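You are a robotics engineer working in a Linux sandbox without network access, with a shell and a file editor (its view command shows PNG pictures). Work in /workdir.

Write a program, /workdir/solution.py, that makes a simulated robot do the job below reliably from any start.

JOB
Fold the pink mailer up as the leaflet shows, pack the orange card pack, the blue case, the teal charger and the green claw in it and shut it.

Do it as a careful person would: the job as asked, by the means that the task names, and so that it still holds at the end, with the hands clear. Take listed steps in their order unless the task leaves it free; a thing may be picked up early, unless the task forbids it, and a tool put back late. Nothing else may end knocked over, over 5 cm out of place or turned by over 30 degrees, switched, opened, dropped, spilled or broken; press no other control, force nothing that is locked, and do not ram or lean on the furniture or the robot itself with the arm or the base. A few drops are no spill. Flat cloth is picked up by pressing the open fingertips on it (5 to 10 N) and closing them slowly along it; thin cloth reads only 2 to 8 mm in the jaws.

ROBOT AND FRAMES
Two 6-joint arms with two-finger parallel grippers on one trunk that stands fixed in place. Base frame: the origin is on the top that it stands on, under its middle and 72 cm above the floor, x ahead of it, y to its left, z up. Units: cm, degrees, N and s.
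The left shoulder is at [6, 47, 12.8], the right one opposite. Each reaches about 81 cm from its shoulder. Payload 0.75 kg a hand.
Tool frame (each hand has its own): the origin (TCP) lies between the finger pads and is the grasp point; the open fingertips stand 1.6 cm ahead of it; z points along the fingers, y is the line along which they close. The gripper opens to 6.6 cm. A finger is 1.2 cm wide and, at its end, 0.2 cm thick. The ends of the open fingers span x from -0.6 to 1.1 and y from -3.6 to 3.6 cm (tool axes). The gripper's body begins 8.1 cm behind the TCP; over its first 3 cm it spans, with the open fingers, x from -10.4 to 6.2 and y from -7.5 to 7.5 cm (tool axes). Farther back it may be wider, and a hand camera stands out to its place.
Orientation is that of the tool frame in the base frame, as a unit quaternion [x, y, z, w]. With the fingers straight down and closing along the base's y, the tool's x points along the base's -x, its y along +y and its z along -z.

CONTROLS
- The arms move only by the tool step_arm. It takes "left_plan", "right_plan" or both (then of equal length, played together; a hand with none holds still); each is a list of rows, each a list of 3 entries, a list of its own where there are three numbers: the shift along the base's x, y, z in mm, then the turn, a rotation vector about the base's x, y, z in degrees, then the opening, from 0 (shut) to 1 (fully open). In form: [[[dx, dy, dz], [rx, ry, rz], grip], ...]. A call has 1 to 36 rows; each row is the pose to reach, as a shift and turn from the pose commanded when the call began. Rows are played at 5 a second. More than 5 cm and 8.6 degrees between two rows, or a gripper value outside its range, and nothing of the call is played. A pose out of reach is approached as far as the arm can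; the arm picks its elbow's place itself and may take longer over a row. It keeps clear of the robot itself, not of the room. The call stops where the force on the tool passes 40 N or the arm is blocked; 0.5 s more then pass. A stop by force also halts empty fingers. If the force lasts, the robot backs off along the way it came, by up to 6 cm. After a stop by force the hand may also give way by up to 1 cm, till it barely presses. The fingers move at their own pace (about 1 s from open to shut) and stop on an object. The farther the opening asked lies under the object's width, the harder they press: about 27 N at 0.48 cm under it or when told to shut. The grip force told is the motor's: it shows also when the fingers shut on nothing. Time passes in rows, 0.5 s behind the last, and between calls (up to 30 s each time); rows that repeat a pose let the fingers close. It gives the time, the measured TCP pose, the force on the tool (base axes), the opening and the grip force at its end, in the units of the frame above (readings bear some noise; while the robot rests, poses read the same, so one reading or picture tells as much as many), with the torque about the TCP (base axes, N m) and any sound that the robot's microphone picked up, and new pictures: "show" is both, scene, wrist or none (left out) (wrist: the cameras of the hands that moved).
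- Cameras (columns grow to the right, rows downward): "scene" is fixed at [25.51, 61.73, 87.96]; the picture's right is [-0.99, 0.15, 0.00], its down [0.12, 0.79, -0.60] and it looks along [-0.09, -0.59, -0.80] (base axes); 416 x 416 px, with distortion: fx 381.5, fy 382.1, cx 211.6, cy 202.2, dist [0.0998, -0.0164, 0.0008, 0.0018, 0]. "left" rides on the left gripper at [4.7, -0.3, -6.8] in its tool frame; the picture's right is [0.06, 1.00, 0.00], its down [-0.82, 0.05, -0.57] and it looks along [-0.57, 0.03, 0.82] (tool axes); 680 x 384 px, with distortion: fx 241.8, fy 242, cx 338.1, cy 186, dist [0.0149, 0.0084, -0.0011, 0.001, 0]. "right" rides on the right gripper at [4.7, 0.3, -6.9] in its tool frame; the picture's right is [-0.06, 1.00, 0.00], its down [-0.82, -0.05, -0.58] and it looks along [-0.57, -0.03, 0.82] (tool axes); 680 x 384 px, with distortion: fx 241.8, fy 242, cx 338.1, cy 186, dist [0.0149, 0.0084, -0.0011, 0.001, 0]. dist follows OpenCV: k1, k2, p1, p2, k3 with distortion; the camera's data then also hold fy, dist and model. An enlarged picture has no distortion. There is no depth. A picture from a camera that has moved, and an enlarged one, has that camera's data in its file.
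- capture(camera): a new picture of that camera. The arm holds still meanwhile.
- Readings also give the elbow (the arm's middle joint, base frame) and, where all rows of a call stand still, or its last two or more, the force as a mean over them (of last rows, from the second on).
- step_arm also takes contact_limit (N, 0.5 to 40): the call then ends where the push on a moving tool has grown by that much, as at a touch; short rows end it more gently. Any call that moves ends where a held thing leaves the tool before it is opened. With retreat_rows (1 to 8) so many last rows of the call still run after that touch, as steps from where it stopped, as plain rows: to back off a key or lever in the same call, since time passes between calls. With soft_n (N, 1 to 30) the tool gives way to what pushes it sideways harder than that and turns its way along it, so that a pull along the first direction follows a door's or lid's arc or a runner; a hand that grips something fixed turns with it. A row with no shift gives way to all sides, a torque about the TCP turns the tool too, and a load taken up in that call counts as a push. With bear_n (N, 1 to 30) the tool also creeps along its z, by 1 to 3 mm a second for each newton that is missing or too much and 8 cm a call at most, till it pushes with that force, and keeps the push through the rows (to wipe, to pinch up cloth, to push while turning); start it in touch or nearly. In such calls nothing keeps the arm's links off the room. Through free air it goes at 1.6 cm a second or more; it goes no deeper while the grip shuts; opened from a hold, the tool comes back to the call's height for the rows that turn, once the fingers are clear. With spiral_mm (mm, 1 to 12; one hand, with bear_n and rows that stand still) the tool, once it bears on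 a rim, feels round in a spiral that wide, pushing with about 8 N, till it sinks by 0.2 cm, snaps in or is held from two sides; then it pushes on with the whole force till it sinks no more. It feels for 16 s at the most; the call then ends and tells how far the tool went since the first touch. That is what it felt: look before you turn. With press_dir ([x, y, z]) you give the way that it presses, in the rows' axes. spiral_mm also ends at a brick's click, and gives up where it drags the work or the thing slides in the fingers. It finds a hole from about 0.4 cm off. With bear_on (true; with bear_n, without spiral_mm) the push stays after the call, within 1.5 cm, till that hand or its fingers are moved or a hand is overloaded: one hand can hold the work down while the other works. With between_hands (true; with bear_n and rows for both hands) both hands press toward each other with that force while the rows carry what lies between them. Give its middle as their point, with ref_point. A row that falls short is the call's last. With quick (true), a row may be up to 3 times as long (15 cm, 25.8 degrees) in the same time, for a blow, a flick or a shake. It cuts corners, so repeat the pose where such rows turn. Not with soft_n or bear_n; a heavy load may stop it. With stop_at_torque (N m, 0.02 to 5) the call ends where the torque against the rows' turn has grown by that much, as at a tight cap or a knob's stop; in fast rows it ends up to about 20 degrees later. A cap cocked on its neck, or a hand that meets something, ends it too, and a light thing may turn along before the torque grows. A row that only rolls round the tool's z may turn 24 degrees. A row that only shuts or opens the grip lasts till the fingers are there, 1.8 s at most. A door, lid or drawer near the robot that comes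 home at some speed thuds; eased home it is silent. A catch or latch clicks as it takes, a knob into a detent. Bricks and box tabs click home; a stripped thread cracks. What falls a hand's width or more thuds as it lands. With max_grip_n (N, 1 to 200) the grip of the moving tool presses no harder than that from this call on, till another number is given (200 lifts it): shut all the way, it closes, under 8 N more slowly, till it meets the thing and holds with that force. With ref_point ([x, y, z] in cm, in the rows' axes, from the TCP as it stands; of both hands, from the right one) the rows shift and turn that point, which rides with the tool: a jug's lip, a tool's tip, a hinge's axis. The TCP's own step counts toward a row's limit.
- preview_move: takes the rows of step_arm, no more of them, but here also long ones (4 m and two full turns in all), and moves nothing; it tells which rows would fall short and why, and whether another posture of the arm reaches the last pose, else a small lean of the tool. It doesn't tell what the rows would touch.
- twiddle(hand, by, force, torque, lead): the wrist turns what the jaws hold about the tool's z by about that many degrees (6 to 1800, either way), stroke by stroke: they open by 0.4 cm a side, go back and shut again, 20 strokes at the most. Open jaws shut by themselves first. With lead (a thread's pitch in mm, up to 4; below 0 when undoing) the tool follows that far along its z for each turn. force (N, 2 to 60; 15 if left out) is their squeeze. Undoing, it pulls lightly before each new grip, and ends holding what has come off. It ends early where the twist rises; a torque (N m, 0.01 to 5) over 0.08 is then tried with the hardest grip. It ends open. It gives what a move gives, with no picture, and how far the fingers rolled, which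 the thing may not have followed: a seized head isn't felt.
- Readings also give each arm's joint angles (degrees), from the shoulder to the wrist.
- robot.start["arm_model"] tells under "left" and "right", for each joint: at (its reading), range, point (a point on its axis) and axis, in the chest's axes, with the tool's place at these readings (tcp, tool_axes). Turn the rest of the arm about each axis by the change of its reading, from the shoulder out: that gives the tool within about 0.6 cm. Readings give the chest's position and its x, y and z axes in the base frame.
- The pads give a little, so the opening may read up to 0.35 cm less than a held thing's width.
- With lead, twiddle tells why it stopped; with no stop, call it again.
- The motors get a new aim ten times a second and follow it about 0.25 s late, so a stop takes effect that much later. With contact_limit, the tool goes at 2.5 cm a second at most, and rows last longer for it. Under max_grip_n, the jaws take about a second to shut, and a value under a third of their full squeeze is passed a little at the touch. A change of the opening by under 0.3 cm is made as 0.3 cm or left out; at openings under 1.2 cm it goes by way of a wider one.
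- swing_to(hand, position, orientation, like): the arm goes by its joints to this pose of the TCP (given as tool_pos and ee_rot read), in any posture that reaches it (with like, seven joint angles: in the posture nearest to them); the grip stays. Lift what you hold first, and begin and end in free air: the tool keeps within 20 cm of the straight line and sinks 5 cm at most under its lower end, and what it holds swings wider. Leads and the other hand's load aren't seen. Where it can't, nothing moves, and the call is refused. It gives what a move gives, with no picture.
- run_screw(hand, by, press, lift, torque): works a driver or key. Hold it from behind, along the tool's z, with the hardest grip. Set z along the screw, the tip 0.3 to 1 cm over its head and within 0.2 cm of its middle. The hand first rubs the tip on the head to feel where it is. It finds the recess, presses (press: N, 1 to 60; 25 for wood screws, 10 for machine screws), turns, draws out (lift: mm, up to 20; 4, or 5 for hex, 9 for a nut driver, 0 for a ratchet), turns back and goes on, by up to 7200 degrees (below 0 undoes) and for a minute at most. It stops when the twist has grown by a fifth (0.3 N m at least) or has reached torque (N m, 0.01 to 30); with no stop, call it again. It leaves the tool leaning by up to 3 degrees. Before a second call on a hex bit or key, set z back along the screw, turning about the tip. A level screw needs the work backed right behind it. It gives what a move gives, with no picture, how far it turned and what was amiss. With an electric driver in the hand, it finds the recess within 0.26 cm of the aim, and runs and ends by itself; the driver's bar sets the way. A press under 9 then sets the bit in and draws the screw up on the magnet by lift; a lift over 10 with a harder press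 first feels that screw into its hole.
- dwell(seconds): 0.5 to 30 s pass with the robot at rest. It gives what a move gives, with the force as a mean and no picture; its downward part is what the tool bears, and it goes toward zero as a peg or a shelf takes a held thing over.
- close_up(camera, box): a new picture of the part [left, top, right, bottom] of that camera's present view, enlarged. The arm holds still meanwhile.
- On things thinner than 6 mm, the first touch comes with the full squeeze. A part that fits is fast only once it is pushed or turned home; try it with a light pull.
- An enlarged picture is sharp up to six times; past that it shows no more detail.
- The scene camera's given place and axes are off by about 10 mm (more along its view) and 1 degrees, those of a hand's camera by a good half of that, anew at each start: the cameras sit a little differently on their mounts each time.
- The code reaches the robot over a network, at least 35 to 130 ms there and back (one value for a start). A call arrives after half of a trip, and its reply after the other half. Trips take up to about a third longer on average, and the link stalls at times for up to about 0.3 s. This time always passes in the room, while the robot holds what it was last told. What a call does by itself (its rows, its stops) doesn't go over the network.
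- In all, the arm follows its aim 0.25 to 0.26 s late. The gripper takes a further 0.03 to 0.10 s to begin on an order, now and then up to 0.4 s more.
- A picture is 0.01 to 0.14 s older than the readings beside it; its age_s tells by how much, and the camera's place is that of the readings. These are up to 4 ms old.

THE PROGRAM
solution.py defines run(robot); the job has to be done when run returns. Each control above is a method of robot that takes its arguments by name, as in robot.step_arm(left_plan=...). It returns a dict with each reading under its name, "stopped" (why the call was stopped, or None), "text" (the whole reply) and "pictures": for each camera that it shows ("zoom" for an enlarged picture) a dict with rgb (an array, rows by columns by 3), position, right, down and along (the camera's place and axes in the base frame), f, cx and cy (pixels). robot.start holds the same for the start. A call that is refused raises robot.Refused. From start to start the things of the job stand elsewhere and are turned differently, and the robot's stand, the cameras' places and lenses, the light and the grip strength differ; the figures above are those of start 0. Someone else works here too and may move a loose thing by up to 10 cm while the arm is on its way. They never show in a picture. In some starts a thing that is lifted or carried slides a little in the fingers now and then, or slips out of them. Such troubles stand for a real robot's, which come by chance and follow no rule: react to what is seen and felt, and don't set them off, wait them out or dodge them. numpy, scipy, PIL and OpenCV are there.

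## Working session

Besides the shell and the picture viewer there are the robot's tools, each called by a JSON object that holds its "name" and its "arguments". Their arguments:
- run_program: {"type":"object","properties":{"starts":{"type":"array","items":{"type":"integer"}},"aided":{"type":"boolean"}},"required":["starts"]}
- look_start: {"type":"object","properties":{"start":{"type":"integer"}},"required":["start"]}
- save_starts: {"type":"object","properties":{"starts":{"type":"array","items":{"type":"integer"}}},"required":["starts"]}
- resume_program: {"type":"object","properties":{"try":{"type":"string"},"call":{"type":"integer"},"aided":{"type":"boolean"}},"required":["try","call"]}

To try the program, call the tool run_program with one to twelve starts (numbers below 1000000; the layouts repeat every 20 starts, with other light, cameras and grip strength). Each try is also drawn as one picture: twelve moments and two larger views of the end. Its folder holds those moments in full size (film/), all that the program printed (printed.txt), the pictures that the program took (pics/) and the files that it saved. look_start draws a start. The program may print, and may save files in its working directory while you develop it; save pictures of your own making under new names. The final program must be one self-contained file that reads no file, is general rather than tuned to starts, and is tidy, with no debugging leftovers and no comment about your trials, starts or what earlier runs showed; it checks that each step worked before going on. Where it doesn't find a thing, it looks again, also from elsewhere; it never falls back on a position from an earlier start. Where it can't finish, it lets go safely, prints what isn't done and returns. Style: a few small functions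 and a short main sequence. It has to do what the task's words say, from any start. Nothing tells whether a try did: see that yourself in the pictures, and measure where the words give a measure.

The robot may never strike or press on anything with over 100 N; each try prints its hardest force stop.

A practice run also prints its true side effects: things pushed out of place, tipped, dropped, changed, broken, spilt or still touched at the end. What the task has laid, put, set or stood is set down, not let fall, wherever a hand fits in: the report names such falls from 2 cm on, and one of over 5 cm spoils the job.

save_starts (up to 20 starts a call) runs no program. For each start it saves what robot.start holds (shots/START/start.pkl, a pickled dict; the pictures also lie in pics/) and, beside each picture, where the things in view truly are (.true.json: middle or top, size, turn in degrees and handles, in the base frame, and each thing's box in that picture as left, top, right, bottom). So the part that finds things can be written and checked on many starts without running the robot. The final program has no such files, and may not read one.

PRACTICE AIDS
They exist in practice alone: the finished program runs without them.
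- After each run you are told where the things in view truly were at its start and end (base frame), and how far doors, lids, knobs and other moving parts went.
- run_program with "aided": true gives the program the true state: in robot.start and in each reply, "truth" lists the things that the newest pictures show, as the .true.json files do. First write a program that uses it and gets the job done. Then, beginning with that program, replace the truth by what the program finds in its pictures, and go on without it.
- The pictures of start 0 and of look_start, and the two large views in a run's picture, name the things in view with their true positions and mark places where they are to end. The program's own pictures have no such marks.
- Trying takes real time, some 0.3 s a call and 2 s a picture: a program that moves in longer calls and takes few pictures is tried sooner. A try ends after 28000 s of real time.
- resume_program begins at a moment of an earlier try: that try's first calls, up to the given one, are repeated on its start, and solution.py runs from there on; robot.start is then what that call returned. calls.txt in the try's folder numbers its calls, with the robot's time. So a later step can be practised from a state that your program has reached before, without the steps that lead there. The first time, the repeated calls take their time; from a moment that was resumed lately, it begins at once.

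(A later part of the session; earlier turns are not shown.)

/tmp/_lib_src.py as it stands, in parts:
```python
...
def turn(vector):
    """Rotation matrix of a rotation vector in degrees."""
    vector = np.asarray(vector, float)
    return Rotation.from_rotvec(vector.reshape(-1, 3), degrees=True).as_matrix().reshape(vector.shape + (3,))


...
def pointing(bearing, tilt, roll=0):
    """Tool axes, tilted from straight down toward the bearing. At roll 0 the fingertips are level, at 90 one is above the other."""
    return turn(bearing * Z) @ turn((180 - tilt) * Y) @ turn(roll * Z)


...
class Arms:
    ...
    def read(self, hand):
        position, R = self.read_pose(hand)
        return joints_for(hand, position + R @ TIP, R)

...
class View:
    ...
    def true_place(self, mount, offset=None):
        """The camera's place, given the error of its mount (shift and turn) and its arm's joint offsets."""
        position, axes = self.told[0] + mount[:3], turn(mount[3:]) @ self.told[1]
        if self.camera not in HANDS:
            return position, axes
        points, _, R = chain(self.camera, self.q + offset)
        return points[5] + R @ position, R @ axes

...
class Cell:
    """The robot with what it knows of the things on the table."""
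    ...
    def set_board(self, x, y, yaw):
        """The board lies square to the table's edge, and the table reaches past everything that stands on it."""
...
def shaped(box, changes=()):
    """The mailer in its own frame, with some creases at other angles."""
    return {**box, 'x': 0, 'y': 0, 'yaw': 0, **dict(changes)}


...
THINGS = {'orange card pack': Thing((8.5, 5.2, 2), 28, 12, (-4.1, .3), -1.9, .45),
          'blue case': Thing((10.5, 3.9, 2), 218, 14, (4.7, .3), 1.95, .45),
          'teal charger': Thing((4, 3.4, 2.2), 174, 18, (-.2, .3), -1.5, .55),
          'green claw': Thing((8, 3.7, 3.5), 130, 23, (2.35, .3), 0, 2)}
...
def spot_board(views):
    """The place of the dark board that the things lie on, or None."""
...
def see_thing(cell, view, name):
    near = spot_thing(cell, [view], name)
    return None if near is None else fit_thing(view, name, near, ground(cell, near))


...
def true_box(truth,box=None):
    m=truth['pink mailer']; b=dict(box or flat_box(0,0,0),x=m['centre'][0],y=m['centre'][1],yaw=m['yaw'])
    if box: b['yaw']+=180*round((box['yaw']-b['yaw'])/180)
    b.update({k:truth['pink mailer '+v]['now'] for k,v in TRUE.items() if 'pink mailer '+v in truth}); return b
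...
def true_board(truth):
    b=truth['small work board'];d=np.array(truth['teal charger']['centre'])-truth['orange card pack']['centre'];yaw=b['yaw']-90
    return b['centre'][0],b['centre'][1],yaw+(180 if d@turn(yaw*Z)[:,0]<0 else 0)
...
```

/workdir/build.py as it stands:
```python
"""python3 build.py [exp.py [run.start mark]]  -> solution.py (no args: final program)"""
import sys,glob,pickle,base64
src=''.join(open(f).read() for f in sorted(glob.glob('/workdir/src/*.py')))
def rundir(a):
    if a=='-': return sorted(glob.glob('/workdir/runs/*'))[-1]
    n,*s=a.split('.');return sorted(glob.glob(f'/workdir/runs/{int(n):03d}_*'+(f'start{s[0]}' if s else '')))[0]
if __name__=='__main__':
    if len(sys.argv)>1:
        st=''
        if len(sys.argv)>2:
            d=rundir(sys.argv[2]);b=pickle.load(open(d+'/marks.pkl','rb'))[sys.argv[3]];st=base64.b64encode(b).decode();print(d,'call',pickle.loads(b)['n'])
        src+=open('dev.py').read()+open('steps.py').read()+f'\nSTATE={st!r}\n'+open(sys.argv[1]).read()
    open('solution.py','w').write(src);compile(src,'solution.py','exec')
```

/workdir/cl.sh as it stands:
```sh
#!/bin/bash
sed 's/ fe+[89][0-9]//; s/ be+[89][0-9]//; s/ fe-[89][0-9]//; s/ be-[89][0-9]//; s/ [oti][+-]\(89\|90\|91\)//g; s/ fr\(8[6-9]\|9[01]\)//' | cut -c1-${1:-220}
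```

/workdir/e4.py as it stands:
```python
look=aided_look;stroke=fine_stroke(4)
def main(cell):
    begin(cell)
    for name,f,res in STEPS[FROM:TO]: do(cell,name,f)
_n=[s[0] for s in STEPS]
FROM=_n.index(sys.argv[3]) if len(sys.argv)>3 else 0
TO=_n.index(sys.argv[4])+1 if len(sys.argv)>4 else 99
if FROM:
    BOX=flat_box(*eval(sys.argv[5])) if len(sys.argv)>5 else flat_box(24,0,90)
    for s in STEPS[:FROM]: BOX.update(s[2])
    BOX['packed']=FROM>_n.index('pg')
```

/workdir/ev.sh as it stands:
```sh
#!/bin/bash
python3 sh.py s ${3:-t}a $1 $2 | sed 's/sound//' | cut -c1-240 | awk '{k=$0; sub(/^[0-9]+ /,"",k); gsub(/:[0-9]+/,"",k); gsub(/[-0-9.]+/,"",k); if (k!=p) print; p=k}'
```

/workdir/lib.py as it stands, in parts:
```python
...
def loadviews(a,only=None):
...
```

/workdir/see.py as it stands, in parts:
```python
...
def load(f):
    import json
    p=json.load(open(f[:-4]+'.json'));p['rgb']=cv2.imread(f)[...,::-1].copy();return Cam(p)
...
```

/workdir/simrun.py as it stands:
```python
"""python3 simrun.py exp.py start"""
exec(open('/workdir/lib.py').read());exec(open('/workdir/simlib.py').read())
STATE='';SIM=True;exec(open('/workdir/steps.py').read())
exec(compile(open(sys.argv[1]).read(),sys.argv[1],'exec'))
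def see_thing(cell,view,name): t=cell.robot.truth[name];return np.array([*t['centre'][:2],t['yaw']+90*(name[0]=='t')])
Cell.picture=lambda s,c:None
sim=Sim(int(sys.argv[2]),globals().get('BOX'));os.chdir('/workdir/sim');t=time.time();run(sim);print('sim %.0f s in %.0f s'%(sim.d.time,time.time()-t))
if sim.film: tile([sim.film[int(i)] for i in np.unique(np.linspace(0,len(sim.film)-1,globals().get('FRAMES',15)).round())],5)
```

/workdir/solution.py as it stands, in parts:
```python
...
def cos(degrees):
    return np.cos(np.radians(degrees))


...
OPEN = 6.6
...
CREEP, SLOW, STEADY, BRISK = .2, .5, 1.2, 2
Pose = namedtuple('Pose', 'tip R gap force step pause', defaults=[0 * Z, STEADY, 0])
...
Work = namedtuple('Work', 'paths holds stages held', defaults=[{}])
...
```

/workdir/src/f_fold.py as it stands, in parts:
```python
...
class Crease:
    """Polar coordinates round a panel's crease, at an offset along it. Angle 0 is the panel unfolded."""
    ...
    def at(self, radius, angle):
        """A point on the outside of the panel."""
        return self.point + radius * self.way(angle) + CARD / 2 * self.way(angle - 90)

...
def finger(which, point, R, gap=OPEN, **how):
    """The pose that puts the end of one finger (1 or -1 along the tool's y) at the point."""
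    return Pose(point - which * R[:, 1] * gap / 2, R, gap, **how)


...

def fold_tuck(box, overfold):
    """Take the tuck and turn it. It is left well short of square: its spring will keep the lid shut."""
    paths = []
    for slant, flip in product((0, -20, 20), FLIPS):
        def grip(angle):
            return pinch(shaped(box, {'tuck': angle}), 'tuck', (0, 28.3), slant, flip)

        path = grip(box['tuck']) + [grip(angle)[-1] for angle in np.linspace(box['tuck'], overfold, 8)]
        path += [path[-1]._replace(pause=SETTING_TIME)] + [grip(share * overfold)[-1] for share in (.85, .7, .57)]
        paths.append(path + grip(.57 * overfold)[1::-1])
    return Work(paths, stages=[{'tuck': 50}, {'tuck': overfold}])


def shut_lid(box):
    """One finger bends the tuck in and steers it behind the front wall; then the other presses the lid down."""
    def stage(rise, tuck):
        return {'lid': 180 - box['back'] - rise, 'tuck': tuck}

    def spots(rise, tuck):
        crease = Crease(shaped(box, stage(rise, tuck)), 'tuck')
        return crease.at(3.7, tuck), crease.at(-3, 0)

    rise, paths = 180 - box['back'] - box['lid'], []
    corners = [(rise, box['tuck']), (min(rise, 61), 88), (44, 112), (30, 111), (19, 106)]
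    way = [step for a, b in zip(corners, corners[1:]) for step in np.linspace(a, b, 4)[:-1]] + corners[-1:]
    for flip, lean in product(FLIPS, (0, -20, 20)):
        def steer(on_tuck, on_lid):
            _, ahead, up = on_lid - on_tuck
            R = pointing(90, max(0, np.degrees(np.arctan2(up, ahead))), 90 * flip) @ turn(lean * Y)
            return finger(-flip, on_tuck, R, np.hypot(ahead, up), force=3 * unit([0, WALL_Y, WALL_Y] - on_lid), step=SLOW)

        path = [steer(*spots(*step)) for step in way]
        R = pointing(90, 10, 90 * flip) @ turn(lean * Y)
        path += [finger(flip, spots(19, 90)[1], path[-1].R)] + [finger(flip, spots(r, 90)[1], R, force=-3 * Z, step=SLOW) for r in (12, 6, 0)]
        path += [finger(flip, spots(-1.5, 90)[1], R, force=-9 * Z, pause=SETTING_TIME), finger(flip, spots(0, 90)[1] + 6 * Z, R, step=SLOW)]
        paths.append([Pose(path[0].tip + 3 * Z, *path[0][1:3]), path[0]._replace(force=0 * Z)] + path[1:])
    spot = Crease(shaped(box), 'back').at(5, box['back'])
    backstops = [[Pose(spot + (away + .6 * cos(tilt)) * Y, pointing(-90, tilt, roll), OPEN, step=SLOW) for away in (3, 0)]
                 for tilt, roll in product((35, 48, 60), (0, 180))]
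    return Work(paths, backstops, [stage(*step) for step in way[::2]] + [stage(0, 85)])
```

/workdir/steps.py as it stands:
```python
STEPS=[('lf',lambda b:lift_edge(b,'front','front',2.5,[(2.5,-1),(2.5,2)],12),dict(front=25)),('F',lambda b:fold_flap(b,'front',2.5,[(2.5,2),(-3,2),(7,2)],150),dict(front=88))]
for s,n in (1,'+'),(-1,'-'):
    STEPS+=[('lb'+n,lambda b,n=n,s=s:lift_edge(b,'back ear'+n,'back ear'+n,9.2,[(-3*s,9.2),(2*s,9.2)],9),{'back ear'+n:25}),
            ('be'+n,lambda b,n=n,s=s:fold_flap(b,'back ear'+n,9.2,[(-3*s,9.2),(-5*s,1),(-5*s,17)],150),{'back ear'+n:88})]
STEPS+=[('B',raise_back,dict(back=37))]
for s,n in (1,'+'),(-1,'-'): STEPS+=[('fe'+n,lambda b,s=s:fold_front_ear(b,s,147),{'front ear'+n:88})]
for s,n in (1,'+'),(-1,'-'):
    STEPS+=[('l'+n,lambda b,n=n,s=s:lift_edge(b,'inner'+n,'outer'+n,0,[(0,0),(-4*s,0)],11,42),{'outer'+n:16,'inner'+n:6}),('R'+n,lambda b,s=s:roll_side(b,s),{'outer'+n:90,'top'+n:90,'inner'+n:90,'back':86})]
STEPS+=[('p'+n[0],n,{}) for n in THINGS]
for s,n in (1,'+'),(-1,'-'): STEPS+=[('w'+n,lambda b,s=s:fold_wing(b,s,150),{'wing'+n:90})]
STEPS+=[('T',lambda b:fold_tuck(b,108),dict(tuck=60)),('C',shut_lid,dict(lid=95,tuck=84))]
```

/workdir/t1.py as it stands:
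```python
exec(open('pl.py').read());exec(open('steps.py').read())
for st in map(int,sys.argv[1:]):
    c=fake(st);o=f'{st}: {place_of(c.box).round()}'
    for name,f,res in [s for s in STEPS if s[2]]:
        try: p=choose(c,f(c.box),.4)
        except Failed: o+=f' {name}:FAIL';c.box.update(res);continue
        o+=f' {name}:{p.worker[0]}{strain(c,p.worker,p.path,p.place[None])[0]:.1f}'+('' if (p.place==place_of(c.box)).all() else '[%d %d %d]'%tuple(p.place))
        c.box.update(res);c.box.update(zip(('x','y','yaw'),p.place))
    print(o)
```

```bash
cd /workdir; python3 - <<'E'
p='src/f_fold.py';s=open(p).read()
s=s.replace("path += [finger(flip, spots(19, 90)[1], path[-1].R)] + [finger(flip, spots(r, 90)[1], R, force=-3 * Z, step=SLOW) for r in (12, 6, 0)]","path += [finger(flip, spots(r, 90)[1], R, force=-3 * Z, step=SLOW) for r in (18, 12, 6, 0)]")
a=s.index("    spot = Crease(shaped(box), 'back').at(5");b=s.index("    return Work(paths, backstops,")
s=s[:a]+s[b:].replace("backstops,","backstops(box),")
s=s.replace("def fold_tuck(",'''def backstops(box):
    """Holds with the open fingers behind the back wall."""
    spot = Crease(shaped(box), 'back').at(5, box['back'])
    return [[Pose(spot + (away + .6 * cos(tilt)) * Y, pointing(-90, tilt, roll), OPEN, step=SLOW) for away in (3, 0)]
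            for tilt, roll in product((35, 48, 60), (0, 180))]


def fold_tuck(''').replace("Work(paths, stages=[{'tuck': 50}","Work(paths, backstops(box), [{'tuck': 50}")
open(p,'w').write(s)
E
python3 simrun.py e4.py 10 T C "(22,-4,297)"; ./ev.sh 0 300 t | ./cl.sh; python3 t1.py 10 5 19 2 | sed 's/lf.*w+/w+/'
```

```text
   plan [  28.    4. -243.] left [2] hold (array([0.  , 7.56]), array([ 0.  , -0.74, -0.67])) 0.8s
   plan [  28.      4.   -242.94] left [2] hold (array([0.  , 7.56]), array([ 0.  , -0.74, -0.67])) 0.6s
   plan [  27.76    4.13 -242.64] left [2] hold (array([0.  , 7.56]), array([ 0.  , -0.74, -0.67])) 0.6s
37 T > front:88 back:87 tuck:61 outer+:90 top+:90 inner+:90 front ear+:90 back ear+:90 wing+:90 outer-:90 top-:90 inner-:90 front ear-:90 back ear-:90 wing-:90 x:28 y:4 yaw:-241
   plan [  27.56    4.38 -241.43] left [4] hold (array([0. , 7.5]), array([ 0.  , -0.74, -0.67])) 0.8s
59 C > back:91 lid:49 tuck:66
sim 137 s in 18 s
3    ba86 w+90 w-90 M22.0 -4.0 -63
6    ba86 w+90 w-90 M22.0 -3.9 -63  front/LfA:28 front/LfB:28
9    ba86 w+90 w-90 M26.6 2.8 -213
12    ba86 w+90 w-90 M26.6 2.8 -213  front/LfA:27 front/LfB:27
15    ba86 w+90 w-90 M27.8 4.1 -243
21 T l   ba86 w+90 w-90 M27.8 4.1 -243  LfA/tuck:27 LfB/tuck:27 back/RfA:0
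22 T l   ba87 tu41 w+90 w-90 M27.7 4.3 -241  back/RfA:1 LfA/tuck:45 LfB/tuck:45 back/RfB:3
23 T l   ba85 li3 tu103 w+90 w-90 M27.8 4.4 -241  back/RfB:2 LfA/tuck:39 LfB/tuck:41
33 T l   ba87 tu58 w+90 w-90 M27.6 4.4 -241 tilt1  back/RfB:1 LfA/tuck:36 LfB/tuck:35
34 T l   ba88 tu61 w+90 w-90 M27.6 4.4 -241  LfA/tuck:29 LfB/tuck:29 back/RfB:0
35    ba87 tu61 w+90 w-90 M27.6 4.4 -241
42 C l   ba91 li27 tu99 w+90 w-90 M27.6 4.4 -241  LfA/tuck:3
43 C l   ba91 li50 tu115 w+90 w-90 M27.3 4.2 -241  LfA/tuck:4 LfB/lid:5 back/RfB:3
44 C l   ba91 li67 tu112 w+90 w-90 M27.3 4.2 -241  back/RfB:2 LfB/lid:3 LfA/tuck:3 back/RfA:1
45 C l   fr85 ba91 li78 tu96 w+90 w-90 M27.3 4.2 -241  back/RfA:1 back/RfB:2 LfB/lid:19 LfA/tuck:3
46 C l   fr85 ba91 li78 tu96 w+90 w-90 M27.4 4.1 -241  LfB/lid:29
57    ba91 li55 tu66 w+90 w-90 M27.6 5.0 -241  LfB/lid:0
58    ba91 li55 tu66 w+90 w-90 M27.6 5.0 -241
59    ba91 li49 tu66 w+90 w-90 M27.6 5.0 -241  LfB/lid:1
10: [ 20.  -2. 107.] w+:l0.3[18 -12 57] w-:r0.3[26 8 117] T:l0.1[28 4 117] C:l0.0
5: [ 18. -19.  64.] w+:l0.2[16 -12 -306] w-:r0.3[16 6 -226] T:r0.1[30 -20 -316] C:r0.0
19: [ 13. -28.  59.] w+:l0.5[14 -16 59] w-:l2.8[12 -14 -121] T:r0.1[30 -18 49] C:r0.0
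2: [ 19.  -8. 117.] w+:l0.3[18 -12 -303] w-:l0.5[16 -2 -483] T:l0.2[24 0 -603] C:l0.1
```

```bash
cd /workdir; python3 - <<'E'
exec(open('/workdir/lib.py').read())
L=pickle.load(open('sim/log.pkl','rb'))
for e in L:
    if e['n'] in(3,9,15,35,44,46):
        T={t['name']:t for t in e['truth']};b=true_box(T);R=turn(b['yaw']*Z)
        print(e['n'],' | '.join(n[0]+' %.1f %.1f %.1f %d t%d'%(*((np.array(T[n]['centre'])-[b['x'],b['y'],0])@R),(T[n]['yaw']-b['yaw'])%180,T[n]['tilt']) for n in THINGS),Crease(shaped(b),'tuck').edge, b['wing+'],b['wing-'])
E
```

```text
3 o -5.9 0.3 1.3 90 t0 | b 6.6 0.3 1.3 90 t0 | t -1.5 0.3 1.4 0 t0 | g 2.4 0.3 2.0 90 t0 [ 0.    8.58 25.02] 89.99999988645504 90.00000011358057
9 o -7.1 -1.5 1.3 94 t0 | b 5.7 1.2 1.3 90 t0 | t -2.7 0.2 1.4 10 t0 | g 0.8 1.5 2.0 106 t0 [ 0.    8.7  25.01] 90.00000023334748 89.9999997666905
15 o -7.3 -1.8 1.3 92 t0 | b 5.6 1.3 1.3 89 t0 | t -2.7 0.2 1.4 10 t0 | g 0.7 2.0 2.0 107 t0 [ 0.    8.69 25.01] 90.00000027044402 89.99999972959368
35 o -7.3 -1.7 1.3 90 t0 | b 5.6 0.7 1.3 87 t0 | t -2.8 0.1 1.4 8 t0 | g 0.8 1.5 2.0 104 t0 [ 0.    3.03 22.54] 90.00000026351346 89.99999973651423
44 o -7.4 -1.7 1.3 90 t0 | b 5.7 0.7 1.3 87 t0 | t -2.8 0.0 1.4 7 t0 | g 0.8 1.4 2.0 104 t0 [ 0.   -5.68  5.65] 89.99999937760167 90.0000006219339
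46 o -7.4 -1.7 1.3 90 t0 | b 5.7 0.7 1.3 87 t0 | t -2.8 0.1 1.4 8 t0 | g 0.8 1.5 2.0 104 t0 [ 0.   -6.78  3.15] 90.00002086083002 90.13394893048645
```

```bash
cd /workdir; cat > t5.py <<'E'
exec(open('/workdir/lib.py').read())
for r in sys.argv[1:]:
    m=pickle.loads(pickle.load(open(rundir(r)+'/marks.pkl','rb'))['cal']);V=loadviews(r,range(m['n']+1))
    for v in V: v.place=v.true_place(m['cell']['mounts'][v.camera],m['arms']['offset'].get(v.camera))
    t=time.time();b=spot_board(V);T=m['truth'];print(r,np.array(b),np.array(true_board(T)),m['cell'].get('gauge'),'%.1fs'%(time.time()-t))
    c=Cell.__new__(Cell);c.set_board(*b);c.box=m['cell']['box']
    for n in THINGS:
        tr=np.array([*T[n]['centre'][:2],T[n]['yaw']+90*(n[0]=='t')]);o=[]
        for v in V:
            p=see_thing(c,v,n)
            if p is not None: d=p-tr;o.append('%s %.1f %.1f %d'%(v.camera[0],d[0],d[1],(d[2]+90)%180-90))
        print('  ',n[:6],' | '.join(o))
E
python3 t5.py 22.10 22.5 22.19
```

```text
22.10 [19.  31.5  2. ] [19.  32.5  0. ] (0, array([-0.21,  0.19,  0.  ])) 0.1s
   orange s -0.1 0.2 -1 | l 0.1 4.4 -2 | l 38.4 -51.4 -83 | l 30.9 -95.7 -47 | l 22.2 -97.5 -72 | l 8.0 -99.4 -71 | l -0.1 0.3 52 | r -0.1 0.3 1 | r 0.1 0.6 1 | r 0.1 0.8 0
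   blue c s -0.1 0.0 0 | l -0.2 0.3 1 | l -5.2 -0.7 58 | r 0.4 1.1 15 | r -3.2 -0.6 46 | r -0.2 0.5 3 | r 0.4 1.1 5 | r 0.1 0.6 -1
   teal c s 0.0 0.7 1 | l 0.1 0.8 -6 | r 0.0 1.0 15 | r -0.0 0.9 8 | r 0.1 0.8 -6
   green  s -0.1 0.0 25 | l 2.5 -5.1 66 | r -0.5 1.5 4 | r -0.3 2.3 1 | r 0.2 1.3 -8 | r 0.5 1.5 -17
22.5 [ 40.5   5.  134. ] [ 40.2   5.1 -47. ] (0, array([0.36, 0.22, 0.  ])) 0.1s
   orange s -0.2 0.1 0 | l 0.2 0.2 0 | l 2.3 -1.4 1 | l 24.5 -27.8 -68 | r 0.1 0.1 0 | r 0.3 0.7 7 | r 0.2 0.2 0 | r 0.2 0.2 0 | r 0.3 0.8 4
   blue c s -0.3 0.3 -3 | s -6.1 -0.1 -66 | l 0.2 0.4 -1 | l 0.3 0.3 -1 | l -1.1 -5.1 -64 | r -1.8 1.0 -81 | r 0.3 0.8 11 | r 0.4 0.8 4 | r 0.3 0.7 2 | r -1.0 1.8 32
   teal c s 0.7 0.5 1 | l 0.7 0.7 -3 | l 1.0 0.7 1 | l 0.4 0.8 -73 | l -0.2 -0.7 -57 | r 1.2 1.0 1 | r 0.4 2.2 -4
   green  s -0.6 0.0 -9 | l 0.8 0.4 -18 | l 0.9 0.3 -18 | r -2.4 1.4 52 | r 1.3 1.0 -4 | r 1.0 0.7 -5 | r -0.2 -4.1 80
22.19 [ 21.5  13.5 136. ] [ 21.   13.9 -44. ] (0, array([ 0.28, -0.02,  0.  ])) 0.1s
   orange s -0.0 -0.4 -44 | r -3.7 1.6 53 | r 1.6 2.5 36 | r -5.7 1.2 63
   blue c s -1.1 0.9 -31 | r -1.5 6.2 87 | r 1.4 0.3 0
   teal c s 0.4 0.5 -86 | r 1.4 0.6 48 | r 1.5 2.4 13 | r 0.7 0.3 1 | r 0.9 0.6 6 | r 0.8 0.4 0
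   green  s -0.4 -0.3 -45 | l 3.4 -0.5 -34 | r -4.4 5.0 75 | r 0.9 3.6 14 | r 1.3 1.3 19 | r 1.3 -0.7 -11
```

```bash
cd /workdir && ls && wc -l src/*.py dev.py steps.py
```

```text
an1.pkl
an1.py
an2.pkl
an2.py
an3.py
an4.py
an5.py
build.py
cl.sh
ctl.py
dev.py
e1.py
e2.py
e3.py
e4.py
e5.py
e6.py
e7.py
e8.py
e9.py
ev.sh
fr.py
go.sh
kin.py
kin0.py
lib.py
lib0.py
log.pkl
marks.pkl
mont.py
pics
pl.py
rect.py
runs
see.py
sh.py
shots
show.py
sim
simlib.py
simrun.py
solution.py
src
start0
steps.py
t1.py
t2.py
t3.py
t4.py
t5.py
v
  255 src/a_model.py
  143 src/b_arms.py
  171 src/c_see.py
  113 src/d_cell.py
  256 src/e_plan.py
  232 src/f_fold.py
  146 src/g_pack.py
   98 dev.py
   11 steps.py
 1425 total
```

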